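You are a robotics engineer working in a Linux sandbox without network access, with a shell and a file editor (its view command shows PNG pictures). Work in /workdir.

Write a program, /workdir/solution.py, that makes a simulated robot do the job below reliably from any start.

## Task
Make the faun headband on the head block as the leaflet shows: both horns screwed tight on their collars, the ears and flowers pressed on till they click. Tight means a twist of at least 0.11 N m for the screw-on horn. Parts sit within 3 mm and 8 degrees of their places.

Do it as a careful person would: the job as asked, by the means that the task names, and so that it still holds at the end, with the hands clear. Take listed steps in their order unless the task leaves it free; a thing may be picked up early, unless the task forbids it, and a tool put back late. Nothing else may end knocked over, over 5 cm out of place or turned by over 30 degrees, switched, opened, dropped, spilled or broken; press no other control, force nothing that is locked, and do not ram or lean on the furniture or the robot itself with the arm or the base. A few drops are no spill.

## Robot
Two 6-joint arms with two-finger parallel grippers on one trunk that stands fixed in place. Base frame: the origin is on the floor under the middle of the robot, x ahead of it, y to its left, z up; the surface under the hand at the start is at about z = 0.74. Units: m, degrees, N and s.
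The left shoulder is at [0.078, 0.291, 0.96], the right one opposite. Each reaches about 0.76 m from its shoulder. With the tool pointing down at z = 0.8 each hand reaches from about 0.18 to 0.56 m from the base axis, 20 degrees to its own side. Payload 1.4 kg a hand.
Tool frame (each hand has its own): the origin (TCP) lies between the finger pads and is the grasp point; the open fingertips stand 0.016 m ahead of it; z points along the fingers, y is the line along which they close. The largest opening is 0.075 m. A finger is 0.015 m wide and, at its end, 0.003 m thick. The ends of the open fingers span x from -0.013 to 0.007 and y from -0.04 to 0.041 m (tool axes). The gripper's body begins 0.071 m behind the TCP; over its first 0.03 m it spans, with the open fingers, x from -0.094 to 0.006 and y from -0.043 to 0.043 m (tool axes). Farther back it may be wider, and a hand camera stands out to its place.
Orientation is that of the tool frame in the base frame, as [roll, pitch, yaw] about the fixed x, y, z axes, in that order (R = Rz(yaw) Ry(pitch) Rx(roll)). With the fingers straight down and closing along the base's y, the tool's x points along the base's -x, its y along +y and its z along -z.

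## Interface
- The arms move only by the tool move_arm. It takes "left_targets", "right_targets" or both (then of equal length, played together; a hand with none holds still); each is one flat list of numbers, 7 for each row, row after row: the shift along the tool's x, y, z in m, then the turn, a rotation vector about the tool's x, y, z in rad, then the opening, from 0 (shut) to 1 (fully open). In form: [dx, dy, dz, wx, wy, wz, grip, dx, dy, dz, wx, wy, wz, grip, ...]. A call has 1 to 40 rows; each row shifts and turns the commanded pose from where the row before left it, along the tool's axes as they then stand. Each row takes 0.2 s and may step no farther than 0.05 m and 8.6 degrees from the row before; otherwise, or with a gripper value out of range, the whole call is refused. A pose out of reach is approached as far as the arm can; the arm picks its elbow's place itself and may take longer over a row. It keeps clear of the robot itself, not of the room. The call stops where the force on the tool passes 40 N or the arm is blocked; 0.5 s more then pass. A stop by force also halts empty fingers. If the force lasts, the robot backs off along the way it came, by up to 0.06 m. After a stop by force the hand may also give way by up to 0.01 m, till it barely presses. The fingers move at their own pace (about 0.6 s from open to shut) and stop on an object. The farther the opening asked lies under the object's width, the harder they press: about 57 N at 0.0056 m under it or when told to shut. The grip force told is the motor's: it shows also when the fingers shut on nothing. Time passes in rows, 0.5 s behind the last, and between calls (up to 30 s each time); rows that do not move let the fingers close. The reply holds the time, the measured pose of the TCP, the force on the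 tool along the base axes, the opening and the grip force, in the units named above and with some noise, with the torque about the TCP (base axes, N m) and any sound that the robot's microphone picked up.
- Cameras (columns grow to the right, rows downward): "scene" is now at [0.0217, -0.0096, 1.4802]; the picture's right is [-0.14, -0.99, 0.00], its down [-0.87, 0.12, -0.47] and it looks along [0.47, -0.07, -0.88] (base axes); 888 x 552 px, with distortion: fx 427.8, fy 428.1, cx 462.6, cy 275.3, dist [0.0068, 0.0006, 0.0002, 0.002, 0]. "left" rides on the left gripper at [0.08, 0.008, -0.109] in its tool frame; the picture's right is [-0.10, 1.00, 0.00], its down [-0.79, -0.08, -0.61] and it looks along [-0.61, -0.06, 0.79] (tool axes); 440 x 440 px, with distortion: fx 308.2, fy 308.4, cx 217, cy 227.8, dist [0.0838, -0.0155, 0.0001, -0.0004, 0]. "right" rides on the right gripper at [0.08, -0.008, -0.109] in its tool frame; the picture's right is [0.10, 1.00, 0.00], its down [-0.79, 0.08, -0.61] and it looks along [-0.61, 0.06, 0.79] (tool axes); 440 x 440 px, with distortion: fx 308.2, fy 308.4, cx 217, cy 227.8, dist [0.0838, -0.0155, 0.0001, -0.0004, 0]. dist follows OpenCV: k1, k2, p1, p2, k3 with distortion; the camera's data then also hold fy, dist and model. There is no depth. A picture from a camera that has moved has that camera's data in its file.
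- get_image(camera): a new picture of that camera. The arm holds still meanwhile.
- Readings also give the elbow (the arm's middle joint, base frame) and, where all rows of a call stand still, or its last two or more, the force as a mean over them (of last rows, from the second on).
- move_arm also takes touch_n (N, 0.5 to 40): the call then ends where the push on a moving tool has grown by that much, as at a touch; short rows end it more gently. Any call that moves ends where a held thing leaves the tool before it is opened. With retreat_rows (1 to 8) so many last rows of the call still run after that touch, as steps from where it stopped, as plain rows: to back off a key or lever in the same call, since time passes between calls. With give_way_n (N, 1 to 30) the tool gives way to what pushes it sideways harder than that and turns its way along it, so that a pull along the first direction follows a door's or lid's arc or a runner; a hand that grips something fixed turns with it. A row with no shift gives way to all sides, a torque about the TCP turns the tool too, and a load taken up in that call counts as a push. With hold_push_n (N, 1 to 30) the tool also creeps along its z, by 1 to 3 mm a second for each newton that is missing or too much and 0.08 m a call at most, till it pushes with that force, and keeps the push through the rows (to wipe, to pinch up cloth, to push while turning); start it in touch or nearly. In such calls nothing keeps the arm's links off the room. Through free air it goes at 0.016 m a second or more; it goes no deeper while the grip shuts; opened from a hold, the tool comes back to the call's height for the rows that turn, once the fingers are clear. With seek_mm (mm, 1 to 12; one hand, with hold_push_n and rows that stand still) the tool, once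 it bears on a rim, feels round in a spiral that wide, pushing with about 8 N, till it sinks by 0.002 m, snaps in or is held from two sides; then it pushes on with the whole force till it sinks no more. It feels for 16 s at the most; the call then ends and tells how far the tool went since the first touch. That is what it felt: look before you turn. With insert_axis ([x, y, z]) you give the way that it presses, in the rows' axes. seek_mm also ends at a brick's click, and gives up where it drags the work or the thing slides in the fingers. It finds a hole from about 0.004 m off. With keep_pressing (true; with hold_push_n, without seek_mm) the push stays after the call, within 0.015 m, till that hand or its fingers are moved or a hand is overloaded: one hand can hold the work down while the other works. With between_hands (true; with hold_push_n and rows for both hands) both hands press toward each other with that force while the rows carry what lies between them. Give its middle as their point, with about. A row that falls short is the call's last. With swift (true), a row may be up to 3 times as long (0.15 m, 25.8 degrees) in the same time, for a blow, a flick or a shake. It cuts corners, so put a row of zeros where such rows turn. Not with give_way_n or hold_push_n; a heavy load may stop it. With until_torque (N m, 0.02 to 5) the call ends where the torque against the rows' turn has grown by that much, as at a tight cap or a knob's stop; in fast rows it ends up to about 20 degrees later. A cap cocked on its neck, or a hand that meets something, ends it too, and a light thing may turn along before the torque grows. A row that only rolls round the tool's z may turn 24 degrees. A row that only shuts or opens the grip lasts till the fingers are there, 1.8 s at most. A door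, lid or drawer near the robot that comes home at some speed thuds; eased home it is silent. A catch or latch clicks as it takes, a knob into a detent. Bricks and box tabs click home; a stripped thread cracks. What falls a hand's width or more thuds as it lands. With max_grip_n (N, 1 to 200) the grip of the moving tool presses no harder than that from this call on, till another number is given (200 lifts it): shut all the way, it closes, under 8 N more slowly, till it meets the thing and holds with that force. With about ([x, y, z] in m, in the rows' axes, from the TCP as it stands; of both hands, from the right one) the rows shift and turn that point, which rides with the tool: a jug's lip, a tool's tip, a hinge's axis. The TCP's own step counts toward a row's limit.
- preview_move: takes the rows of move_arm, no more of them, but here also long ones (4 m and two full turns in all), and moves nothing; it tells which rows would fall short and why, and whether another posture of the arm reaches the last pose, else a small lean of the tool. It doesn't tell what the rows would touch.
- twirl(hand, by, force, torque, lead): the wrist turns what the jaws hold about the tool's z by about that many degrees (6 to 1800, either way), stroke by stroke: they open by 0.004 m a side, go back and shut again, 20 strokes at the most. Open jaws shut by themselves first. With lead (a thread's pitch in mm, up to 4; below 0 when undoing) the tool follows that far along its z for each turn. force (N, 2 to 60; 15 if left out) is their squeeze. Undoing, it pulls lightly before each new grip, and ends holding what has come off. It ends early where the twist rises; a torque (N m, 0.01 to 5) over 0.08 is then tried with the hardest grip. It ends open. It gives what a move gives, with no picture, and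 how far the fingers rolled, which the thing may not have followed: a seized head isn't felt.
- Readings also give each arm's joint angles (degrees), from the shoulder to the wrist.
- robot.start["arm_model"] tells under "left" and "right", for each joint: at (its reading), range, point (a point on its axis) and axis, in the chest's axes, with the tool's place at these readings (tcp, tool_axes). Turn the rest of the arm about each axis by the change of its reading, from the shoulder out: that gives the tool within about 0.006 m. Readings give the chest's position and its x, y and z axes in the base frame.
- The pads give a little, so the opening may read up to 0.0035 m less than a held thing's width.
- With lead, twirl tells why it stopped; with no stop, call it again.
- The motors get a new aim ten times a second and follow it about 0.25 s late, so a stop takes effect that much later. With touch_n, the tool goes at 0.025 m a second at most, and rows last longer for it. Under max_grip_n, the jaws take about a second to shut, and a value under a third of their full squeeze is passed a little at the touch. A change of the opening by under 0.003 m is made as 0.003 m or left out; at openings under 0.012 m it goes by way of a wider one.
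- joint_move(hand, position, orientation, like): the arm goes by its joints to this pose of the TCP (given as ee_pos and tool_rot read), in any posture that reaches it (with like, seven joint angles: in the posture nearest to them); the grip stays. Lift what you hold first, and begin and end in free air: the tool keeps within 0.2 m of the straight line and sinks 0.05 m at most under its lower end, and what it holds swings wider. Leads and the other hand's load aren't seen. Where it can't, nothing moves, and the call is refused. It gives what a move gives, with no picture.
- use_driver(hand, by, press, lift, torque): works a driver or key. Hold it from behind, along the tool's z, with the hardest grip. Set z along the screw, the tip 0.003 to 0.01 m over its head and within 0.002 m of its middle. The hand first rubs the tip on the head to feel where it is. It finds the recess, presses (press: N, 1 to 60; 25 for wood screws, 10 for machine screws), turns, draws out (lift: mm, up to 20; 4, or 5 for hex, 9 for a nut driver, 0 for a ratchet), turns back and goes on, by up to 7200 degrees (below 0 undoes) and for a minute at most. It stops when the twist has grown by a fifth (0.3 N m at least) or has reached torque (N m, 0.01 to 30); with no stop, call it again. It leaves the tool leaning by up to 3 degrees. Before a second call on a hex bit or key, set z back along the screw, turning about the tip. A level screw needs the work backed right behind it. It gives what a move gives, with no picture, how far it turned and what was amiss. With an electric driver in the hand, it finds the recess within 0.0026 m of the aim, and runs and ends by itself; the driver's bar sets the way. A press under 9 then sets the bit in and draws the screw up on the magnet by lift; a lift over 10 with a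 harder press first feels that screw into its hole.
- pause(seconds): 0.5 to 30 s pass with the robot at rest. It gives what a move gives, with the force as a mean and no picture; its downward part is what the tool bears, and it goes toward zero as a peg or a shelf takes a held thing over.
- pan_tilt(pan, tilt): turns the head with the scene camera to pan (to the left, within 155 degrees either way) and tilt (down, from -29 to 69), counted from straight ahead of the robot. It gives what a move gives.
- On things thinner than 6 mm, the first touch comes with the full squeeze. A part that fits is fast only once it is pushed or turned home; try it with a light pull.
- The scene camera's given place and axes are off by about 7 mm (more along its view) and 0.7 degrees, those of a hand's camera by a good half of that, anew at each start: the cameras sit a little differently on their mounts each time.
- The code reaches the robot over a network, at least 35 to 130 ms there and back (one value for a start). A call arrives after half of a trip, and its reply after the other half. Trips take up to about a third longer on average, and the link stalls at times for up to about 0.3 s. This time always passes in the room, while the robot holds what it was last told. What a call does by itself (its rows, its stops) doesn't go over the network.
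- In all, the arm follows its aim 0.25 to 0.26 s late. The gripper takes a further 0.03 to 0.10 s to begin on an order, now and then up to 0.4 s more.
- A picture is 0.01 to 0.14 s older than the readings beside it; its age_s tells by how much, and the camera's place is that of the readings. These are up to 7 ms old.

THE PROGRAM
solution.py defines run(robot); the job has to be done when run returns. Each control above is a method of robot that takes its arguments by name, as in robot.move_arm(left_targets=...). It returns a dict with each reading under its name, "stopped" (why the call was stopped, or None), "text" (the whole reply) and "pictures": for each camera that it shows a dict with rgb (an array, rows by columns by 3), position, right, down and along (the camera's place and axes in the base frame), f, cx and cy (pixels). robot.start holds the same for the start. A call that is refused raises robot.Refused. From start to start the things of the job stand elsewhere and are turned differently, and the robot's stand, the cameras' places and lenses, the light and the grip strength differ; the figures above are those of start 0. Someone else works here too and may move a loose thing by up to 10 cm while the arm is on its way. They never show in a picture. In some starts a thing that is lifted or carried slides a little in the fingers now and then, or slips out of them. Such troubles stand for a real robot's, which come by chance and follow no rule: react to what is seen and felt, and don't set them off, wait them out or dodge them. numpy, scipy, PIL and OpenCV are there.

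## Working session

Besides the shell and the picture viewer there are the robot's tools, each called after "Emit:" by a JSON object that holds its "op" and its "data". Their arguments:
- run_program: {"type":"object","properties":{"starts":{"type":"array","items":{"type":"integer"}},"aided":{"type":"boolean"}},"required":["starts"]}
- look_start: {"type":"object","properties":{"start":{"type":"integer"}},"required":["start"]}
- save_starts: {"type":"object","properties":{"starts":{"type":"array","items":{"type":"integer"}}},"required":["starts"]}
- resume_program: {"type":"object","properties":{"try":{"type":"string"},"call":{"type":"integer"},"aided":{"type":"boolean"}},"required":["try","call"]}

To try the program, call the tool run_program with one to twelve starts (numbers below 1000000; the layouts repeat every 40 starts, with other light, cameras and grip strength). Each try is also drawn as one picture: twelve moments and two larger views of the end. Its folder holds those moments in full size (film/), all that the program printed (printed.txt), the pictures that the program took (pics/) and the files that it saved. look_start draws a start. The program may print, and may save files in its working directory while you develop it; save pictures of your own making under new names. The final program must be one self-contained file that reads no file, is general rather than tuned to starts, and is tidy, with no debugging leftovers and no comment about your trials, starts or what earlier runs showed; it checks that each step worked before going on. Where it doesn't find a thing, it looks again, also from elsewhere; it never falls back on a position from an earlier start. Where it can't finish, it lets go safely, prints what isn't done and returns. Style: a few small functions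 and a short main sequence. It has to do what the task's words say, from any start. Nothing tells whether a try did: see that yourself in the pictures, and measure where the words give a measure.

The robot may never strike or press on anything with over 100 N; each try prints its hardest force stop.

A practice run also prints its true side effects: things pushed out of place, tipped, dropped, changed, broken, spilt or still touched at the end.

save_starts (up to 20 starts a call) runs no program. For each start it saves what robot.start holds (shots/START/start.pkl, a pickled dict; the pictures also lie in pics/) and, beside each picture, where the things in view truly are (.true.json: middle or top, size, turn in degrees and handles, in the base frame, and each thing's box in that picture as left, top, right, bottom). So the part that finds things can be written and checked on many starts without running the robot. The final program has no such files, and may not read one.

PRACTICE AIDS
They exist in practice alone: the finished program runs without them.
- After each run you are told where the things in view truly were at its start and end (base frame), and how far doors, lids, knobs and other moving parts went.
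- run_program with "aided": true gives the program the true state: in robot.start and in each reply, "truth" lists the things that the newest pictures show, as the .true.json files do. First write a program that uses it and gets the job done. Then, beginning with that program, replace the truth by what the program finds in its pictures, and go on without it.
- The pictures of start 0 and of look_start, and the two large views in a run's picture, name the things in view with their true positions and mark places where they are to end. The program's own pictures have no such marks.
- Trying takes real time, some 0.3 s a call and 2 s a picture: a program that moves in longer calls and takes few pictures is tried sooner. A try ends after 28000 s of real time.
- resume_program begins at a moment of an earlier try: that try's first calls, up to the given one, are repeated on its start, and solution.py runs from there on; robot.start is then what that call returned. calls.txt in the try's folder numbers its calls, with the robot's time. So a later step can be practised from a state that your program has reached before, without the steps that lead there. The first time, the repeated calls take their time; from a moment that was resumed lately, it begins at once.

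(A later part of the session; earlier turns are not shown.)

Emit:
{"op": "run_program", "data": {"starts": [192,77,78,79,80,81,82,83,86,87,89,90]}}

```text
start 192: the program ran to its end; ended at 2746 s after 1131 calls; force stops 0; side effects: none; picture: runs/045_start192/film.png
truly, at the start (base frame, m): vine headband middle [0.435, 0.098, 0.815], turned -174.0 degrees; moss collar middle [0.285, -0.134, 0.75], turned -172.0 degrees; moss collar middle [0.384, -0.366, 0.754], turned -123.0 degrees; screw-on horn middle [0.424, -0.227, 0.761], turned -164.0 degrees; left faun ear middle [0.368, 0.26, 0.754], turned 25.0 degrees; screw-on horn middle [0.471, -0.406, 0.761], turned 19.0 degrees; right faun ear middle [0.277, -0.349, 0.747], turned 124.0 degrees; red rose middle [0.573, -0.183, 0.752], turned 32.0 degrees; white daisy middle [0.41, 0.309, 0.761], turned -60.0 degrees; white daisy middle [0.597, -0.09, 0.756], turned 101.0 degrees; pink rose middle [0.285, 0.291, 0.752], turned 130.0 degrees; pink rose middle [0.401, -0.478, 0.761], turned 155.0 degrees; yellow sunflower middle [0.416, 0.181, 0.761], turned 61.0 degrees; head block middle [0.43, -0.075, 0.824], turned -90.0 degrees; headband board middle [0.43, -0.075, 0.754], turned -90.0 degrees
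truly, at the end (base frame, m): vine headband middle [0.411, -0.075, 0.855], turned -91.0 degrees; moss collar middle [0.431, -0.034, 0.907], turned -70.0 degrees; moss collar middle [0.431, -0.116, 0.907], turned -125.0 degrees; screw-on horn middle [0.436, -0.034, 0.949], turned -92.0 degrees; left faun ear middle [0.431, 0.04, 0.88], turned -90.0 degrees; screw-on horn middle [0.436, -0.116, 0.949], turned -89.0 degrees; right faun ear middle [0.43, -0.19, 0.88], turned -90.0 degrees; red rose middle [0.384, -0.074, 0.913], turned 42.0 degrees; white daisy middle [0.387, -0.041, 0.907], turned -11.0 degrees; white daisy middle [0.386, -0.108, 0.907], turned 79.0 degrees; pink rose middle [0.396, -0.009, 0.89], turned -65.0 degrees; pink rose middle [0.395, -0.141, 0.89], turned -51.0 degrees; yellow sunflower middle [0.431, -0.075, 0.919], turned 12.0 degrees; dial thermometer middle [0.538, -0.605, 0.801], turned -90.0 degrees; filling funnel middle [0.538, -0.7, 0.808], turned -90.0 degrees
left pink rose: it is not where it was
The faun headband is made.

start 77: the program ran to its end; ended at 2654 s after 1087 calls; force stops 0; side effects: none; picture: runs/045_start77/film.png
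truly, at the start (base frame, m): vine headband middle [0.481, 0.37, 0.811], turned -149.0 degrees; moss collar middle [0.517, -0.025, 0.753], turned 29.0 degrees; moss collar middle [0.266, 0.001, 0.754], turned 92.0 degrees; screw-on horn middle [0.357, -0.292, 0.761], turned 40.0 degrees; left faun ear middle [0.236, 0.362, 0.751], turned -15.0 degrees; screw-on horn middle [0.499, -0.204, 0.761], turned -19.0 degrees; right faun ear middle [0.24, -0.4, 0.75], turned -9.0 degrees; red rose middle [0.458, -0.336, 0.761], turned 111.0 degrees; white daisy middle [0.259, 0.427, 0.761], turned 84.0 degrees; white daisy middle [0.508, -0.263, 0.761], turned 79.0 degrees; pink rose middle [0.344, 0.406, 0.761], turned 52.0 degrees; pink rose middle [0.234, -0.08, 0.752], turned -84.0 degrees; yellow sunflower middle [0.348, 0.162, 0.761], turned -113.0 degrees; head block middle [0.38, 0.025, 0.824], turned -90.0 degrees; headband board middle [0.38, 0.025, 0.754], turned -90.0 degrees; dial thermometer middle [0.488, -0.505, 0.801], turned -90.0 degrees
truly, at the end (base frame, m): vine headband middle [0.361, 0.025, 0.855], turned -90.0 degrees; moss collar middle [0.38, -0.016, 0.907], turned 61.0 degrees; moss collar middle [0.381, 0.065, 0.907], turned -38.0 degrees; screw-on horn middle [0.386, -0.016, 0.949], turned -94.0 degrees; left faun ear middle [0.381, 0.14, 0.88], turned -90.0 degrees; screw-on horn middle [0.386, 0.066, 0.949], turned -92.0 degrees; right faun ear middle [0.381, -0.09, 0.88], turned -91.0 degrees; red rose middle [0.334, 0.025, 0.913], turned -133.0 degrees; white daisy middle [0.337, 0.059, 0.907], turned -150.0 degrees; white daisy middle [0.337, -0.009, 0.907], turned 31.0 degrees; pink rose middle [0.346, 0.091, 0.89], turned 27.0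 degrees; pink rose middle [0.346, -0.041, 0.89], turned -113.0 degrees; yellow sunflower middle [0.381, 0.025, 0.919], turned 13.0 degrees; dial thermometer middle [0.488, -0.505, 0.801], turned -90.0 degrees; filling funnel middle [0.488, -0.6, 0.808], turned -90.0 degrees; brown pellet cup middle [0.485, -0.72, 0.779], turned -90.0 degrees
right ear: the right arm was stopped in row 6 (right hand): the held thing left the tool; the commanded pose is now the measured one
right ear: the left arm was stopped in row 7 (left hand): the held thing left the tool; the commanded pose is now the measured one
right pink rose: it is not where it was
right pink rose: it is not where it was
The faun headband is made.

start 78: the program ran to its end; ended at 2797 s after 1124 calls; force stops 0; side effects: none; picture: runs/045_start78/film.png
truly, at the start (base frame, m): vine headband middle [0.48, 0.411, 0.811], turned 63.0 degrees; moss collar middle [0.405, -0.303, 0.754], turned 113.0 degrees; moss collar middle [0.282, -0.16, 0.75], turned -33.0 degrees; screw-on horn middle [0.323, -0.24, 0.764], turned 48.0 degrees; left faun ear middle [0.362, 0.448, 0.752], turned 125.0 degrees; screw-on horn middle [0.533, -0.235, 0.761], turned -7.0 degrees; right faun ear middle [0.533, -0.309, 0.754], turned 36.0 degrees; red rose middle [0.3, 0.033, 0.761], turned 89.0 degrees; white daisy middle [0.363, 0.366, 0.761], turned -161.0 degrees; white daisy middle [0.394, -0.106, 0.761], turned 151.0 degrees; pink rose middle [0.579, -0.112, 0.754], turned 75.0 degrees; pink rose middle [0.285, -0.314, 0.752], turned -168.0 degrees; yellow sunflower middle [0.381, 0.147, 0.761], turned -25.0 degrees; head block middle [0.43, 0.025, 0.824], turned -90.0 degrees; headband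 board middle [0.43, 0.025, 0.754], turned -90.0 degrees
truly, at the end (base frame, m): vine headband middle [0.411, 0.025, 0.855], turned -90.0 degrees; moss collar middle [0.43, -0.016, 0.907], turned -136.0 degrees; moss collar middle [0.43, 0.066, 0.907], turned 84.0 degrees; screw-on horn middle [0.436, -0.016, 0.949], turned -90.0 degrees; left faun ear middle [0.431, 0.14, 0.88], turned -90.0 degrees; screw-on horn middle [0.436, 0.066, 0.949], turned -91.0 degrees; right faun ear middle [0.43, -0.09, 0.88], turned -91.0 degrees; red rose middle [0.384, 0.025, 0.913], turned 78.0 degrees; white daisy middle [0.387, 0.059, 0.907], turned 136.0 degrees; white daisy middle [0.387, -0.009, 0.907], turned 10.0 degrees; pink rose middle [0.396, 0.091, 0.89], turned 73.0 degrees; pink rose middle [0.396, -0.041, 0.89], turned -42.0 degrees; yellow sunflower middle [0.431, 0.025, 0.919], turned -23.0 degrees; dial thermometer middle [0.538, -0.505, 0.801], turned -90.0 degrees; filling funnel middle [0.538, -0.6, 0.808], turned -90.0 degrees; brown pellet cup middle [0.535, -0.72, 0.779], turned -90.0 degrees
left pink rose: the right arm finds no clear way
The faun headband is made.

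start 79: the program ran to its end; ended at 23 s after 12 calls; force stops 0; side effects: none; picture: runs/045_start79/film.png
truly, at the start (base frame, m): vine headband middle [0.462, 0.489, 0.811], turned -70.0 degrees; moss collar middle [0.562, 0.195, 0.754], turned 178.0 degrees; moss collar middle [0.293, 0.062, 0.753], turned -36.0 degrees; screw-on horn middle [0.297, -0.307, 0.757], turned -172.0 degrees; left faun ear middle [0.54, 0.338, 0.754], turned 106.0 degrees; screw-on horn middle [0.436, -0.229, 0.761], turned 39.0 degrees; right faun ear middle [0.423, -0.172, 0.754], turned 149.0 degrees; red rose middle [0.397, -0.307, 0.751], turned 154.0 degrees; white daisy middle [0.32, 0.417, 0.761], turned 4.0 degrees; white daisy middle [0.531, -0.193, 0.761], turned 180.0 degrees; pink rose middle [0.302, 0.171, 0.761], turned -19.0 degrees; pink rose middle [0.296, -0.216, 0.761], turned -99.0 degrees; yellow sunflower middle [0.323, -0.003, 0.761], turned -7.0 degrees; head block middle [0.43, 0.125, 0.824], turned -90.0 degrees; headband board middle [0.43, 0.125, 0.754], turned -90.0 degrees
truly, at the end (base frame, m): vine headband middle [0.462, 0.489, 0.811], turned -70.0 degrees; moss collar middle [0.562, 0.195, 0.754], turned 178.0 degrees; moss collar middle [0.293, 0.062, 0.753], turned -36.0 degrees; screw-on horn middle [0.297, -0.307, 0.757], turned -172.0 degrees; left faun ear middle [0.54, 0.338, 0.754], turned 106.0 degrees; screw-on horn middle [0.436, -0.229, 0.761], turned 39.0 degrees; right faun ear middle [0.423, -0.172, 0.754], turned 149.0 degrees; red rose middle [0.397, -0.307, 0.751], turned 154.0 degrees; white daisy middle [0.32, 0.417, 0.761], turned 4.0 degrees; white daisy middle [0.531, -0.193, 0.761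], turned 180.0 degrees; pink rose middle [0.302, 0.171, 0.761], turned -19.0 degrees; pink rose middle [0.296, -0.216, 0.761], turned -99.0 degrees; yellow sunflower middle [0.323, -0.003, 0.761], turned -7.0 degrees; filling funnel middle [0.538, -0.5, 0.808], turned -90.0 degrees; dial thermometer middle [0.538, -0.405, 0.801], turned -90.0 degrees; brown pellet cup middle [0.535, -0.62, 0.779], turned -90.0 degrees
Not finished: the head block is not in sight. Still to fit: headband, left collar, right collar, left horn, right horn, left ear, right ear, left pink rose, right pink rose, left daisy, right daisy, sunflower, red rose

start 80: the program ran to its end; ended at 2708 s after 1102 calls; force stops 0; side effects: none; picture: runs/045_start80/film.png
truly, at the start (base frame, m): vine headband middle [0.535, 0.23, 0.815], turned -90.0 degrees; moss collar middle [0.467, -0.432, 0.754], turned -49.0 degrees; moss collar middle [0.584, -0.186, 0.754], turned -167.0 degrees; screw-on horn middle [0.615, 0.139, 0.762], turned 90.0 degrees; left faun ear middle [0.346, 0.256, 0.753], turned 151.0 degrees; screw-on horn middle [0.447, -0.282, 0.761], turned 36.0 degrees; right faun ear middle [0.531, -0.239, 0.754], turned 13.0 degrees; red rose middle [0.461, -0.344, 0.761], turned -28.0 degrees; white daisy middle [0.413, 0.412, 0.752], turned -103.0 degrees; white daisy middle [0.331, 0.13, 0.752], turned -147.0 degrees; pink rose middle [0.453, 0.158, 0.761], turned 65.0 degrees; pink rose middle [0.377, -0.192, 0.761], turned -17.0 degrees; yellow sunflower middle [0.459, 0.292, 0.761], turned -85.0 degrees; head block middle [0.48, -0.025, 0.824], turned -90.0 degrees; headband board middle [0.48, -0.025, 0.754], turned -90.0 degrees; dial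 thermometer middle [0.588, -0.555, 0.801], turned -90.0 degrees
truly, at the end (base frame, m): vine headband middle [0.461, -0.025, 0.855], turned -90.0 degrees; moss collar middle [0.48, -0.065, 0.907], turned -60.0 degrees; moss collar middle [0.481, 0.016, 0.907], turned -154.0 degrees; screw-on horn middle [0.486, -0.066, 0.949], turned -90.0 degrees; left faun ear middle [0.482, 0.09, 0.88], turned -91.0 degrees; screw-on horn middle [0.487, 0.016, 0.949], turned -95.0 degrees; right faun ear middle [0.48, -0.14, 0.88], turned -91.0 degrees; red rose middle [0.434, -0.024, 0.913], turned -1.0 degrees; white daisy middle [0.437, 0.009, 0.907], turned -50.0 degrees; white daisy middle [0.437, -0.059, 0.907], turned 113.0 degrees; pink rose middle [0.447, 0.041, 0.89], turned 79.0 degrees; pink rose middle [0.446, -0.091, 0.89], turned 100.0 degrees; yellow sunflower middle [0.481, -0.025, 0.919], turned -30.0 degrees; dial thermometer middle [0.588, -0.555, 0.801], turned -90.0 degrees; filling funnel middle [0.588, -0.65, 0.808], turned -90.0 degrees
The faun headband is made.

start 81: the program ran to its end; ended at 25 s after 12 calls; force stops 0; side effects: none; picture: runs/045_start81/film.png
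truly, at the start (base frame, m): vine headband middle [0.52, 0.309, 0.811], turned 124.0 degrees; moss collar middle [0.434, -0.358, 0.754], turned 94.0 degrees; moss collar middle [0.354, -0.381, 0.754], turned 110.0 degrees; screw-on horn middle [0.519, 0.123, 0.76], turned 75.0 degrees; left faun ear middle [0.356, 0.167, 0.754], turned 98.0 degrees; screw-on horn middle [0.262, -0.231, 0.761], turned -155.0 degrees; right faun ear middle [0.509, -0.247, 0.753], turned -111.0 degrees; red rose middle [0.508, 0.004, 0.761], turned 41.0 degrees; white daisy middle [0.455, 0.17, 0.761], turned 101.0 degrees; white daisy middle [0.253, -0.301, 0.761], turned -24.0 degrees; pink rose middle [0.346, 0.27, 0.761], turned 9.0 degrees; pink rose middle [0.234, -0.124, 0.752], turned -129.0 degrees; yellow sunflower middle [0.385, 0.337, 0.761], turned -152.0 degrees; head block middle [0.38, -0.025, 0.824], turned -90.0 degrees; headband board middle [0.38, -0.025, 0.754], turned -90.0 degrees
truly, at the end (base frame, m): vine headband middle [0.52, 0.309, 0.811], turned 124.0 degrees; moss collar middle [0.434, -0.358, 0.754], turned 94.0 degrees; moss collar middle [0.354, -0.381, 0.754], turned 110.0 degrees; screw-on horn middle [0.519, 0.123, 0.76], turned 75.0 degrees; left faun ear middle [0.356, 0.167, 0.754], turned 98.0 degrees; screw-on horn middle [0.262, -0.231, 0.761], turned -155.0 degrees; right faun ear middle [0.509, -0.247, 0.753], turned -111.0 degrees; red rose middle [0.508, 0.004, 0.761], turned 41.0 degrees; white daisy middle [0.455, 0.17, 0.761], turned 101.0 degrees; white daisy middle [0.253, -0.301, 0.761], turned -24.0 degrees; pink rose middle [0.346, 0.27, 0.761], turned 9.0 degrees; pink rose middle [0.234, -0.124, 0.752], turned -129.0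 degrees; yellow sunflower middle [0.385, 0.337, 0.761], turned -152.0 degrees; dial thermometer middle [0.488, -0.555, 0.801], turned -90.0 degrees; filling funnel middle [0.488, -0.65, 0.808], turned -90.0 degrees; brown pellet cup middle [0.485, -0.77, 0.779], turned -90.0 degrees
Not finished: the head block is not in sight. Still to fit: headband, left collar, right collar, left horn, right horn, left ear, right ear, left pink rose, right pink rose, left daisy, right daisy, sunflower, red rose

start 82: the program ran to its end; ended at 2979 s after 1347 calls; force stops 0; side effects: none; picture: runs/045_start82/film.png
truly, at the start (base frame, m): vine headband middle [0.564, 0.419, 0.811], turned -143.0 degrees; moss collar middle [0.4, -0.343, 0.754], turned -96.0 degrees; moss collar middle [0.598, -0.101, 0.754], turned 73.0 degrees; screw-on horn middle [0.574, -0.249, 0.761], turned -119.0 degrees; left faun ear middle [0.574, 0.229, 0.754], turned -31.0 degrees; screw-on horn middle [0.363, -0.149, 0.761], turned 126.0 degrees; right faun ear middle [0.493, -0.127, 0.754], turned -166.0 degrees; red rose middle [0.606, -0.014, 0.761], turned -179.0 degrees; white daisy middle [0.354, 0.083, 0.761], turned -134.0 degrees; pink rose middle [0.382, -0.047, 0.761], turned -68.0 degrees; pink rose middle [0.494, -0.226, 0.761], turned 149.0 degrees; yellow sunflower middle [0.469, 0.275, 0.761], turned -70.0 degrees; head block middle [0.48, 0.075, 0.824], turned -90.0 degrees; headband board middle [0.48, 0.075, 0.754], turned -90.0 degrees
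truly, at the end (base frame, m): vine headband middle [0.461, 0.075, 0.855], turned -91.0 degrees; moss collar middle [0.48, 0.034, 0.907], turned -135.0 degrees; moss collar middle [0.481, 0.116, 0.907], turned 152.0 degrees; screw-on horn middle [0.485, 0.034, 0.949], turned -90.0 degrees; left faun ear middle [0.482, 0.19, 0.88], turned -90.0 degrees; screw-on horn middle [0.486, 0.116, 0.949], turned -90.0 degrees; right faun ear middle [0.479, -0.039, 0.88], turned -90.0 degrees; red rose middle [0.433, 0.076, 0.913], turned -149.0 degrees; white daisy middle [0.437, 0.11, 0.907], turned -163.0 degrees; white daisy middle [0.436, 0.042, 0.907], turned -81.0 degrees; pink rose middle [0.446, 0.142, 0.89], turned -128.0 degrees; pink rose middle [0.444, 0.01, 0.89], turned 41.0 degrees; yellow sunflower middle [0.48, 0.075, 0.919], turned -24.0 degrees; dial thermometer middle [0.588, -0.455, 0.801], turned -90.0 degrees; filling funnel middle [0.588, -0.55, 0.808], turned -90.0 degrees
right daisy: it is not where it was
The faun headband is made.

start 83: the program ran to its end; ended at 2868 s after 1191 calls; force stops 0; side effects: none; picture: runs/045_start83/film.png
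truly, at the start (base frame, m): vine headband middle [0.506, 0.32, 0.815], turned 58.0 degrees; moss collar middle [0.532, -0.194, 0.754], turned 77.0 degrees; moss collar middle [0.441, -0.319, 0.745], turned 78.0 degrees; screw-on horn middle [0.615, -0.048, 0.762], turned 90.0 degrees; left faun ear middle [0.419, 0.565, 0.75], turned 43.0 degrees; screw-on horn middle [0.466, -0.218, 0.761], turned -126.0 degrees; right faun ear middle [0.444, -0.017, 0.756], turned -150.0 degrees; red rose middle [0.5, -0.282, 0.761], turned 41.0 degrees; white daisy middle [0.331, 0.449, 0.752], turned -35.0 degrees; white daisy middle [0.351, 0.183, 0.761], turned 139.0 degrees; pink rose middle [0.608, -0.192, 0.761], turned 104.0 degrees; yellow sunflower middle [0.337, 0.05, 0.752], turned -54.0 degrees; filling funnel middle [0.588, -0.5, 0.808], turned -90.0 degrees; head block middle [0.48, 0.125, 0.824], turned -90.0 degrees; headband board middle [0.48, 0.125, 0.754], turned -90.0 degrees; cup rack middle [0.7, -0.47, 0.783], turned -90.0 degrees
truly, at the end (base frame, m): vine headband middle [0.461, 0.125, 0.855], turned -90.0 degrees; moss collar middle [0.481, 0.165, 0.907], turned 144.0 degrees; moss collar middle [0.481, 0.084, 0.907], turned 175.0 degrees; screw-on horn middle [0.486, 0.166, 0.949], turned -89.0 degrees; left faun ear middle [0.48, 0.239, 0.88], turned -89.0 degrees; screw-on horn middle [0.486, 0.084, 0.949], turned -90.0 degrees; right faun ear middle [0.48, 0.01, 0.88], turned -91.0 degrees; red rose middle [0.434, 0.124, 0.913], turned 158.0 degrees; white daisy middle [0.436, 0.159, 0.907], turned -7.0 degrees; white daisy middle [0.437, 0.091, 0.907], turned 71.0 degrees; pink rose middle [0.445, 0.191, 0.89], turned 28.0 degrees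; pink rose middle [0.446, 0.059, 0.89], turned 160.0 degrees; yellow sunflower middle [0.481, 0.125, 0.919], turned 36.0 degrees; filling funnel middle [0.588, -0.5, 0.808], turned -90.0 degrees
left collar: it is not where it was
The faun headband is made.

start 86: the program ran to its end; ended at 3221 s after 1420 calls; force stops 0; side effects: none; picture: runs/045_start86/film.png
truly, at the start (base frame, m): vine headband middle [0.435, 0.23, 0.815], turned -90.0 degrees; moss collar middle [0.239, -0.232, 0.752], turned 94.0 degrees; moss collar middle [0.524, -0.301, 0.751], turned 154.0 degrees; screw-on horn middle [0.229, -0.129, 0.752], turned -130.0 degrees; left faun ear middle [0.233, 0.072, 0.751], turned -177.0 degrees; screw-on horn middle [0.247, -0.326, 0.761], turned -91.0 degrees; right faun ear middle [0.326, -0.439, 0.753], turned 115.0 degrees; red rose middle [0.25, -0.431, 0.761], turned 6.0 degrees; white daisy middle [0.501, 0.312, 0.761], turned 60.0 degrees; white daisy middle [0.397, -0.14, 0.761], turned 158.0 degrees; pink rose middle [0.257, 0.406, 0.752], turned 161.0 degrees; pink rose middle [0.445, -0.386, 0.761], turned -11.0 degrees; yellow sunflower middle [0.26, -0.007, 0.761], turned -68.0 degrees; head block middle [0.38, -0.025, 0.824], turned -90.0 degrees; headband board middle [0.38, -0.025, 0.754], turned -90.0 degrees; dial thermometer middle [0.488, -0.555, 0.801], turned -90.0 degrees
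truly, at the end (base frame, m): vine headband middle [0.362, -0.025, 0.855], turned -90.0 degrees; moss collar middle [0.382, 0.015, 0.907], turned 173.0 degrees; moss collar middle [0.38, -0.067, 0.907], turned -131.0 degrees; screw-on horn middle [0.387, 0.015, 0.949], turned -93.0 degrees; left faun ear middle [0.381, 0.089, 0.88], turned -88.0 degrees; screw-on horn middle [0.386, -0.066, 0.949], turned -91.0 degrees; right faun ear middle [0.38, -0.14, 0.88], turned -91.0 degrees; red rose middle [0.334, -0.025, 0.913], turned 34.0 degrees; white daisy middle [0.337, 0.009, 0.907], turned 7.0 degrees; white daisy middle [0.337, -0.059, 0.907], turned 11.0 degrees; pink rose middle [0.346, 0.041, 0.89], turned 2.0 degrees; pink rose middle [0.346, -0.091, 0.89], turned 104.0 degrees; yellow sunflower middle [0.381, -0.025, 0.919], turned 20.0 degrees; dial thermometer middle [0.488, -0.555, 0.801], turned -90.0 degrees; filling funnel middle [0.488, -0.65, 0.808], turned -90.0 degrees; brown pellet cup middle [0.485, -0.77, 0.779], turned -90.0 degrees
right pink rose: it is not where it was
right daisy: it does not go onto its pin
The faun headband is made.

start 87: the program ran to its end; ended at 2762 s after 1127 calls; force stops 0; side effects: none; picture: runs/045_start87/film.png
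truly, at the start (base frame, m): vine headband middle [0.435, 0.368, 0.815], turned -146.0 degrees; moss collar middle [0.607, -0.181, 0.754], turned 61.0 degrees; moss collar middle [0.33, -0.094, 0.75], turned 2.0 degrees; screw-on horn middle [0.505, -0.043, 0.761], turned 101.0 degrees; left faun ear middle [0.329, 0.236, 0.75], turned 81.0 degrees; screw-on horn middle [0.507, -0.192, 0.761], turned -168.0 degrees; right faun ear middle [0.384, -0.175, 0.754], turned -177.0 degrees; red rose middle [0.465, -0.242, 0.761], turned 6.0 degrees; white daisy middle [0.353, 0.512, 0.761], turned -168.0 degrees; white daisy middle [0.348, -0.024, 0.761], turned 144.0 degrees; pink rose middle [0.606, 0.255, 0.761], turned -21.0 degrees; pink rose middle [0.45, -0.03, 0.761], turned -96.0 degrees; yellow sunflower middle [0.527, 0.506, 0.761], turned 124.0 degrees; filling funnel middle [0.588, -0.5, 0.808], turned -90.0 degrees; head block middle [0.48, 0.125, 0.824], turned -90.0 degrees; headband board middle [0.48, 0.125, 0.754], turned -90.0 degrees
truly, at the end (base frame, m): vine headband middle [0.461, 0.125, 0.855], turned -90.0 degrees; moss collar middle [0.48, 0.083, 0.907], turned 52.0 degrees; moss collar middle [0.481, 0.166, 0.907], turned 121.0 degrees; screw-on horn middle [0.486, 0.166, 0.949], turned -91.0 degrees; left faun ear middle [0.481, 0.24, 0.88], turned -91.0 degrees; screw-on horn middle [0.486, 0.084, 0.949], turned -89.0 degrees; right faun ear middle [0.481, 0.01, 0.88], turned -90.0 degrees; red rose middle [0.434, 0.125, 0.913], turned 19.0 degrees; white daisy middle [0.437, 0.091, 0.907], turned -180.0 degrees; white daisy middle [0.437, 0.159, 0.907], turned -112.0 degrees; pink rose middle [0.445, 0.191, 0.89], turned -62.0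 degrees; pink rose middle [0.446, 0.059, 0.89], turned -62.0 degrees; yellow sunflower middle [0.481, 0.125, 0.919], turned 69.0 degrees; filling funnel middle [0.588, -0.5, 0.808], turned -90.0 degrees
right ear: it is not where it was
right ear: it is not where it was
The faun headband is made.

start 89: the program ran to its end; ended at 2808 s after 1163 calls; force stops 0; side effects: none; picture: runs/045_start89/film.png
truly, at the start (base frame, m): vine headband middle [0.485, 0.395, 0.815], turned -25.0 degrees; moss collar middle [0.28, -0.072, 0.75], turned -123.0 degrees; screw-on horn middle [0.471, -0.216, 0.761], turned 178.0 degrees; left faun ear middle [0.413, 0.514, 0.754], turned -169.0 degrees; screw-on horn middle [0.478, 0.003, 0.761], turned -53.0 degrees; right faun ear middle [0.395, -0.095, 0.756], turned 79.0 degrees; red rose middle [0.296, -0.236, 0.761], turned 130.0 degrees; white daisy middle [0.288, 0.56, 0.752], turned 179.0 degrees; white daisy middle [0.398, -0.181, 0.761], turned 105.0 degrees; pink rose middle [0.534, 0.271, 0.761], turned 159.0 degrees; pink rose middle [0.657, -0.178, 0.751], turned 108.0 degrees; yellow sunflower middle [0.413, 0.28, 0.761], turned -147.0 degrees; head block middle [0.43, 0.125, 0.824], turned -90.0 degrees; headband board middle [0.43, 0.125, 0.754], turned -90.0 degrees
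truly, at the end (base frame, m): vine headband middle [0.411, 0.126, 0.855], turned -91.0 degrees; moss collar middle [0.43, 0.085, 0.907], turned 105.0 degrees; moss collar middle [0.431, 0.166, 0.907], turned -92.0 degrees; screw-on horn middle [0.435, 0.084, 0.949], turned -91.0 degrees; left faun ear middle [0.432, 0.24, 0.88], turned -90.0 degrees; screw-on horn middle [0.437, 0.166, 0.949], turned -93.0 degrees; right faun ear middle [0.429, 0.011, 0.88], turned -90.0 degrees; red rose middle [0.384, 0.126, 0.913], turned 130.0 degrees; white daisy middle [0.387, 0.16, 0.907], turned -165.0 degrees; white daisy middle [0.386, 0.092, 0.907], turned 150.0 degrees; pink rose middle [0.397, 0.192, 0.89], turned 129.0 degrees; pink rose middle [0.395, 0.06, 0.89], turned -52.0 degrees; yellow sunflower middle [0.431, 0.125, 0.919], turned -32.0 degrees; filling funnel middle [0.538, -0.5, 0.808], turned -90.0 degrees; dial thermometer middle [0.538, -0.405, 0.801], turned -90.0 degrees; brown pellet cup middle [0.535, -0.62, 0.779], turned -90.0 degrees
The faun headband is made.

start 90: the program ran to its end; ended at 2799 s after 1169 calls; force stops 0; side effects: none; picture: runs/045_start90/film.png
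truly, at the start (base frame, m): vine headband middle [0.485, 0.23, 0.815], turned -90.0 degrees; moss collar middle [0.282, 0.121, 0.75], turned 58.0 degrees; moss collar middle [0.395, -0.219, 0.754], turned 68.0 degrees; screw-on horn middle [0.47, -0.408, 0.761], turned 87.0 degrees; left faun ear middle [0.4, 0.127, 0.754], turned -121.0 degrees; screw-on horn middle [0.485, -0.188, 0.761], turned -66.0 degrees; right faun ear middle [0.307, -0.302, 0.754], turned -48.0 degrees; white daisy middle [0.399, 0.295, 0.761], turned 35.0 degrees; white daisy middle [0.297, -0.082, 0.761], turned 117.0 degrees; pink rose middle [0.297, 0.322, 0.761], turned 19.0 degrees; pink rose middle [0.303, -0.397, 0.761], turned -17.0 degrees; yellow sunflower middle [0.375, 0.379, 0.761], turned 41.0 degrees; head block middle [0.43, -0.025, 0.824], turned -90.0 degrees; headband board middle [0.43, -0.025, 0.754], turned -90.0 degrees
truly, at the end (base frame, m): vine headband middle [0.411, -0.025, 0.855], turned -90.0 degrees; moss collar middle [0.431, 0.015, 0.907], turned 129.0 degrees; moss collar middle [0.431, -0.066, 0.907], turned 0.0 degrees; screw-on horn middle [0.436, -0.066, 0.949], turned -92.0 degrees; left faun ear middle [0.431, 0.09, 0.88], turned -90.0 degrees; screw-on horn middle [0.436, 0.016, 0.949], turned -91.0 degrees; right faun ear middle [0.432, -0.139, 0.88], turned -87.0 degrees; red rose middle [0.384, -0.025, 0.913], turned 132.0 degrees; white daisy middle [0.387, 0.009, 0.907], turned -26.0 degrees; white daisy middle [0.387, -0.059, 0.907], turned 168.0 degrees; pink rose middle [0.396, 0.041, 0.89], turned 11.0 degrees; pink rose middle [0.396, -0.091, 0.89], turned 132.0 degrees; yellow sunflower middle [0.431, -0.025, 0.919], turned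 -38.0 degrees; dial thermometer middle [0.538, -0.555, 0.801], turned -90.0 degrees; filling funnel middle [0.538, -0.65, 0.808], turned -90.0 degrees
right collar: it is not where it was
The faun headband is made.
```

```bash
cd /workdir && ls runs/045_start79 runs/045_start79/pics runs/045_start81/pics && cat runs/045_start79/calls.txt | cut -c1-200 && cat src/10_bench.py
```

```text
runs/045_start79:
calls.txt
film
film.png
pics
printed.txt
solution.py

runs/045_start79/pics:
000_left.json
000_left.png
000_right.json
000_right.png
000_scene.json
000_scene.png
011_scene.json
011_scene.png
013_scene.json
013_scene.png
015_scene.json
015_scene.png

runs/045_start81/pics:
000_left.json
000_left.png
000_right.json
000_right.png
000_scene.json
000_scene.png
011_scene.json
011_scene.png
013_scene.json
013_scene.png
015_scene.json
015_scene.png
1 3.2 s joint_move
2 5.2 s move_arm
3 8.5 s move_arm
4 9.3 s joint_move
5 11.4 s move_arm
6 15.8 s move_arm
7 17.0 s pan_tilt
8 17.1 s get_image
9 20.1 s pan_tilt
10 20.2 s get_image
11 23.2 s pan_tilt
12 23.3 s get_image


# ---------------------------------------------------------------- looking and getting about

GAZES = np.array([downward(yaw, tilt, roll) for yaw in range(-120, 121, 15) for tilt in range(-30, 61, 15)
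                  for roll in (-35, 0, 35)])
NOOKS = (130, 0), (-150, 0), (60, 130), (60, -130), (100, 330), (100, -330), (-120, 300), (-120, -300)


class Bench:
    """Both arms, the cameras and all that is known of the things in front of them."""

    def __init__(self, robot):
        self.robot, self.belief = robot, Belief()
        self.arms = [Arm(robot, self.belief, side) for side in ('left', 'right')]
        self.arms[0].other, self.arms[1].other = self.arms[::-1]
        self.scene = Camera(self.belief, None, np.eye(4), spread(0.6, 7), 'scene')
        self.board = Frame(self.belief, None, shift((430, 0, 749)), spread(0, 0), BOARD)
        self.head = Frame(self.belief, self.board, np.eye(4), spread((0.05, 0.05, 0.3), (0.3, 0.3, 0.1)), HEAD)
        self.leaflet = Frame(self.belief, self.board, shift(500 * X), spread(0, 0), LEAFLET)
        self.parts = kit(self.head)
        self.band, self.target = self.parts[0], np.eye(4)

    def solids(self, *without):
        things = [self.board, self.head, self.leaflet, *self.arms, *(part for part in self.parts if part.found)]
        links = [link for arm in self.arms if arm not in without for link in arm.links(arm.q)]
        fixed = [(STAND, np.eye(4)), (NEIGHBOURS, self.board.pose)]
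        return [(thing.shape, thing.pose) for thing in things if thing not in without] + links + fixed

    def space(self, *without):
        return Space(self.board.pose, self.solids(*without))

    def held(self, arm):
        return next((part for part in self.parts if part.parent is arm), None)

    def idle(self):
        return [arm for arm in self.arms if not self.held(arm)]

    def go(self, arm, target, opening=None):
        """Takes the tool to a pose by a clear way, with the other arm parked unless it holds something."""
        self.target = target
        if arm.other in self.idle():
            self.park(arm.other)
        part = self.held(arm)
        carried = apply(part.state, part.shape.skin[::len(part.shape.skin) // 150 + 1]) if part else np.zeros((0, 3))
        space, goal = self.space(arm, part), posture(arm.base, target)
        if opening is not None:
            self.ready_fingers(arm, opening, space, goal)
        arm.follow(space.route(arm, goal, carried), 0.7 if part else 1.0)
        arm.aim_known = False
        if np.linalg.norm((arm.pose - target)[:3, 3]) > 25:
            raise Trouble(f'the {arm.name} arm fell short')

    def ready_fingers(self, arm, opening, space, goal):
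        """Sets the empty fingers as soon as there is room for that on the way to a posture."""
        def room(path):
            return np.min([space.clearance(arm, path, width, enough=15) for width in np.linspace(opening, arm.opening, 4, False)], axis=0)
        if abs(opening - arm.opening) > 3 and room(arm.q[None])[0] < 5:
            path = space.route(arm, goal, np.zeros((0, 3)))
            arm.follow(path[:room(path).argmax() + 1])
        arm.fingers(opening)

    def park(self, arm):
        goal = np.radians([55 * arm.sign, 0, 90, 75, 0, 0])
        if abs(goal - arm.q).max() > 0.1:
            arm.follow(self.space(arm).route(arm, goal, np.zeros((0, 3))))

    def picture(self, camera):
        return self.arms[0].listen(self.robot.get_image(camera=camera.name))['pictures'][camera.name]

    def look(self, camera):
        return self.study(View(self.picture(camera), camera))

    def look_with_both(self):
        return [self.look(arm.camera) for arm in self.arms]

    def study(self, view):
        """Fits all that a picture shows. The view's `shares` tell how well each thing was met."""
        view.balance(self.solids())
        near = [part for part in self.parts if part.found and (view.camera is self.scene or np.linalg.norm(part.centre - view.eye) < 400)]
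        for thing in [self.head, self.board, *sorted(near, key=lambda part: part.parent is self.board)]:
            if thing.parent is self.board and thing is not self.head:
                thing.loosen(1, 0.3)
                self.bed(thing)
            if (share := self.fit(view, thing)) is not None:
                view.shares[thing] = share
        return view

    def fit(self, view, thing):
        """Fits one thing. The head block, the band and a held part count as moved only if that fits clearly better."""
        held, others = thing.parent in self.arms and view.camera is thing.parent.camera, self.solids(thing)
        if held or self.head in (thing, thing.parent):
            least = 0.75 if held else 0.65
            share = view.fit(thing, others, least)
            if share is None or share >= least:
                return share
            states, cov, least = self.belief.states(), self.belief.cov.copy(), max(share + 0.08 * held, 0.5)
            (thing.slide if held else self.jostle)(1.5)
            if (moved := view.fit(thing, others, least) or 0) >= least or share < 0.5:
                return moved
            self.belief.cov = cov
            self.belief.correct(states, np.zeros(len(cov)))
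        return view.fit(thing, others)

    def jostle(self, times=1):
        """Allows for the head block having given way to a touch, and the band within the play of its rests."""
        self.head.loosen(*times * np.array([(0.03, 0.03, 0.4), (0.3, 0.3, 0.02)]), np.zeros(3))
        if self.band.parent is self.head:
            self.band.loosen(*times * np.array([(0.4, 1.5, 0.5), (0.4, 0.4, 0.3)]), np.zeros(3))
            for k, play in ((0, 0.015), (2, 0.01), (3, 0.7), (4, 1.5), (5, 0.8)):
                self.belief.measure(self.band.slope_from(self.head)[k], -to_twist(self.band.offset)[k], play)

    def bed(self, part):
        """Uses the fact that a part lying about touches the board or the table."""
        points = apply(part.state, part.shape.skin)
        heights = points[:, 2] + BOARD_THICK * (abs(points[:, :2]) > BOARD_HALF).any(1)
        k, up = heights.argmin(), part.state[2, :3]
        slope = np.r_[np.cross(part.shape.skin[k], up), up] @ part.slope_from(self.board)
        if abs(heights[k]) < 3:
            self.belief.measure(slope, -heights[k], 0.6)

    def viewpoint(self, arm, target, known=(), distance=(190, 240, 300, 370, 450), subject=None, busy=()):
        """The cheapest tool pose with a free sight of a point, from another side than the `known` eyes.

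        It leaves room for the other arm to take the `busy` postures.
        """
        tools = np.concatenate([shift(target) @ GAZES @ shift(-apply(arm.camera.state, (0, -0.2 * far, far))) for far in distance])
        q = posture(arm.base, tools)
        tools, q = tools[arm.slack(q) > 8], q[arm.slack(q) > 8]
        for other in busy:
            roomy = distances(arm.spine(q), arm.other.spine(other[None])).min((1, 2)) > 175
            tools, q = tools[roomy], q[roomy]
        rays = apply(tools, arm.camera.state[:3, 3]) - target
        cost = np.linalg.norm(rays, axis=1) / 40 + np.linalg.norm(q - arm.q, axis=1)
        cost -= 6 * unit(rays)[:, 2] * (target[2] < self.board.pose[2, 3] + 50)
        for eye in known:
            cost += 10 * (unit(rays) @ unit(eye - target)) ** 4
        space = Space(self.board.pose, self.solids(*self.idle()) + arm.other.solids(busy))
        solids = self.solids(*self.idle(), subject)
        for k in np.argsort(cost):
            eye, sight = target + rays[k], np.r_[np.eye(3), -np.eye(3)] * 6 - rays[k]
            if space.clearance(arm, q[k:k + 1], FULL_OPENING, enough=25)[0] >= 25:
                first = np.min([shape.hit(apply(inverse(T), eye), sight @ T[:3, :3])[0] for shape, T in solids], axis=0)
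                if (first > 0.93).sum() >= 5:
                    return cost[k], tools[k]
        return NEVER, None

    def peer(self, target, known=(), arms=None, **options):
        """Looks at a point with the hand that suits best, or with the head if no hand has a free sight."""
        choices = [(*self.viewpoint(arm, target, known, **options), arm) for arm in arms or self.idle()]
        cost, tool, arm = min(choices, key=lambda choice: choice[0], default=(NEVER, None, None))
        if cost == NEVER:
            return self.look(self.scene)
        with suppress(Trouble):
            self.go(arm, tool, FULL_OPENING)
        return self.look(arm.camera)

    def find_board(self):
        """Finds the head block, and with it the board, in the head camera's picture."""
        for tilt in (56, 48, 64):
            self.robot.pan_tilt(pan=0, tilt=tilt)
            picture = self.picture(self.scene)
            self.scene.state = camera_pose(picture)
            view, height, shifts = View(picture, self.scene), TABLE + BOARD_THICK + 90, lattice((60, 60, 0), 3)
            ahead, finds = (abs(view.plane(height)[..., :2] - (450, 0)) < 300).all(-1), []
            for pixel in view.blobs(['head'], ahead, 50, 4):
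                at = view.at_height(pixel, height) - 90 * Z
                scores = view.match(HEAD, [shift(at)], shifts, np.zeros_like(ahead))[0]
                finds.append(Find(scores.max(), None, shift(at + shifts[scores.argmax()])))
            for find in best(finds, 4):
                self.board.put(None, find.pose, (0.1, 0.1, 1.5), (8, 8, 2))
                view.balance(self.solids())
                if all((view.fit(thing, self.solids(thing)) or 0) >= 0.5 for thing in (self.head, self.board)):
                    return view
        raise Trouble('the head block is not in sight')

    def find_leaflet(self, view):
        """Finds the leaflet behind the board. If it is not made out, it counts as standing right at the board's edge."""
        def fit_from(place, least=NEVER):
            self.leaflet.put(self.board, self.board.pose @ place @ turn(Y, 27), (0.1, 1, 2.5), (8, 8, 0.5))
            return view.fit(self.leaflet, self.solids(self.leaflet), least) or 0
        places = [shift(at + (200, 0, -BOARD_THICK)) @ turn(Z, yaw) for at in lattice((30, 105, 0), 15) for yaw in (-8, 0, 8)]
        if fit_from(max(places, key=fit_from), 0.5) < 0.5:
            fit_from(shift((165, 0, -BOARD_THICK)))

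    def find_parts(self, view, sockets=6):
        """Searches a picture for the parts whose places are not known: first the band, which may hide others."""
        for parts in ([self.band], self.parts):
            kept, kinds = view.keep(self.solids()), dict.fromkeys(part.kind for part in parts if not part.found)
            finds = [find for kind in kinds for find in sightings(kept, self.board.pose, kind, sockets)]
            self.adopt([find._replace(score=find.score - 0.2 * find.kind.blunders_near(find.pose)) for find in finds])

    def adopt(self, finds):
        """Gives the best finds to the parts that are missing, one to a place. Twins get the seats on their sides."""
        for score, kind, T in best(finds, len(finds)):
            part = next((part for part in self.parts if part.kind is kind and not part.found), None)
            rivals = [other for other in self.parts if other.found and other.overlaps(kind.shape, T)]
            if part and score > max([CONVINCING, *(other.found for other in rivals)]):
                for other in rivals:
                    other.found = 0
                part.found, part.shape, part.down = score, kind.shape, -T[2, :3]
                part.put(self.board, T, 3, 2.5)
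        for a, b in itertools.combinations([part for part in self.parts if part.found and part.parent is self.board], 2):
            if a.kind is b.kind and (a.centre - b.centre)[1] * a.seat[1, 3] < 0:
                a.seat, b.seat = b.seat, a.seat

    def inspect(self, part):
        """Finds out from two sides where a loose part lies, and whether it is not rather one that looks alike."""
        at, views = part.centre, []
        for _ in range(2):
            views.append(self.peer(at, [view.eye for view in views], subject=part).keep(self.solids(part)))
        kinds = dict.fromkeys(other.kind for other in self.parts if not other.done and other.kind.resembles(part.kind))
        rough = [find for kind in kinds for find in guesses(views, kind, ground(self.board.pose, at), 15 + kind.shape.radius / 5)]
        find, = best([refine(views, self.board.pose, find) for find in [Find(0, part.kind, part.pose), *rough]], 1)
        part.found = 0
        if find.score > SURE:
            min((other for other in self.parts if other.kind is find.kind and not other.done), key=lambda other: other.found).found = 0
        self.adopt([find])
        if not part.found:
            part.kind.blunders.append(at)
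            raise Trouble('it is not where it was')

    def scout(self, parts, places):
        """Looks at places of the board with the hands, as long as one of these parts is missing. Weak finds are checked."""
        for x, y in places:
            for part in parts:
                if 0 < part.found < SURE:
                    with suppress(Trouble):
                        self.inspect(part)
            if all(part.found for part in parts):
                return
            self.find_parts(self.peer(apply(self.board.pose, (x, y, 15)), distance=(300, 370)))

    def search(self, part):
        """Looks for a part with the head, then with the hands, and last among what has been taken for other parts."""
        for arm in self.arms:
            self.park(arm)
        view = self.look(self.scene)
        for other in self.parts:
            if other.parent is self.board and view.denies(other):
                other.found = 0
        self.find_parts(view)
        self.scout([part], NOOKS + np.random.default_rng(len(part.tried)).uniform(-35, 35, np.shape(NOOKS)))
        for other in sorted(self.parts, key=lambda other: not other.kind.resembles(part.kind)):
            if not part.found and other.found and other.parent is self.board:
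                with suppress(Trouble):
                    self.inspect(other)
        if not part.found:
            raise Trouble('it is nowhere to be seen')

    def calibrate(self, arm):
        """Learns where the camera sits on the hand, then how far the joints are off, from views of the board."""
        for opening in (15, FULL_OPENING):
            arm.fingers(opening)
            View(self.picture(arm.camera), arm.camera).fit(arm, [])
        eyes = []
        for x, y, distance in ((0, 0, 400), (0, 60, 360), (0, 0, 300), (-60, 300, 300), (60, 220, 300), (0, 40, 260), (0, 0, 260)):
            target = apply(self.board.pose, (x, y * arm.sign, 170 if y < 100 else 30))
            eyes.append(self.peer(target, eyes[-2:], [arm], distance=[distance]).eye)

    def survey(self):
        for arm in self.arms:
            arm.take_aim()
            arm.follow([np.r_[arm.q[0], np.radians([0, 90, 75]), arm.q[4:]]])
            self.park(arm)
        view = self.find_board()
        self.find_leaflet(view)
        self.find_parts(view, sockets=0)
        for arm in self.arms:
            self.calibrate(arm)
        self.scout(self.parts, NOOKS[:2])
        nouns = [part.noun for part in self.parts]
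        self.parts.sort(key=lambda part: (nouns.index(part.noun), -part.seat[1, 3]))
```

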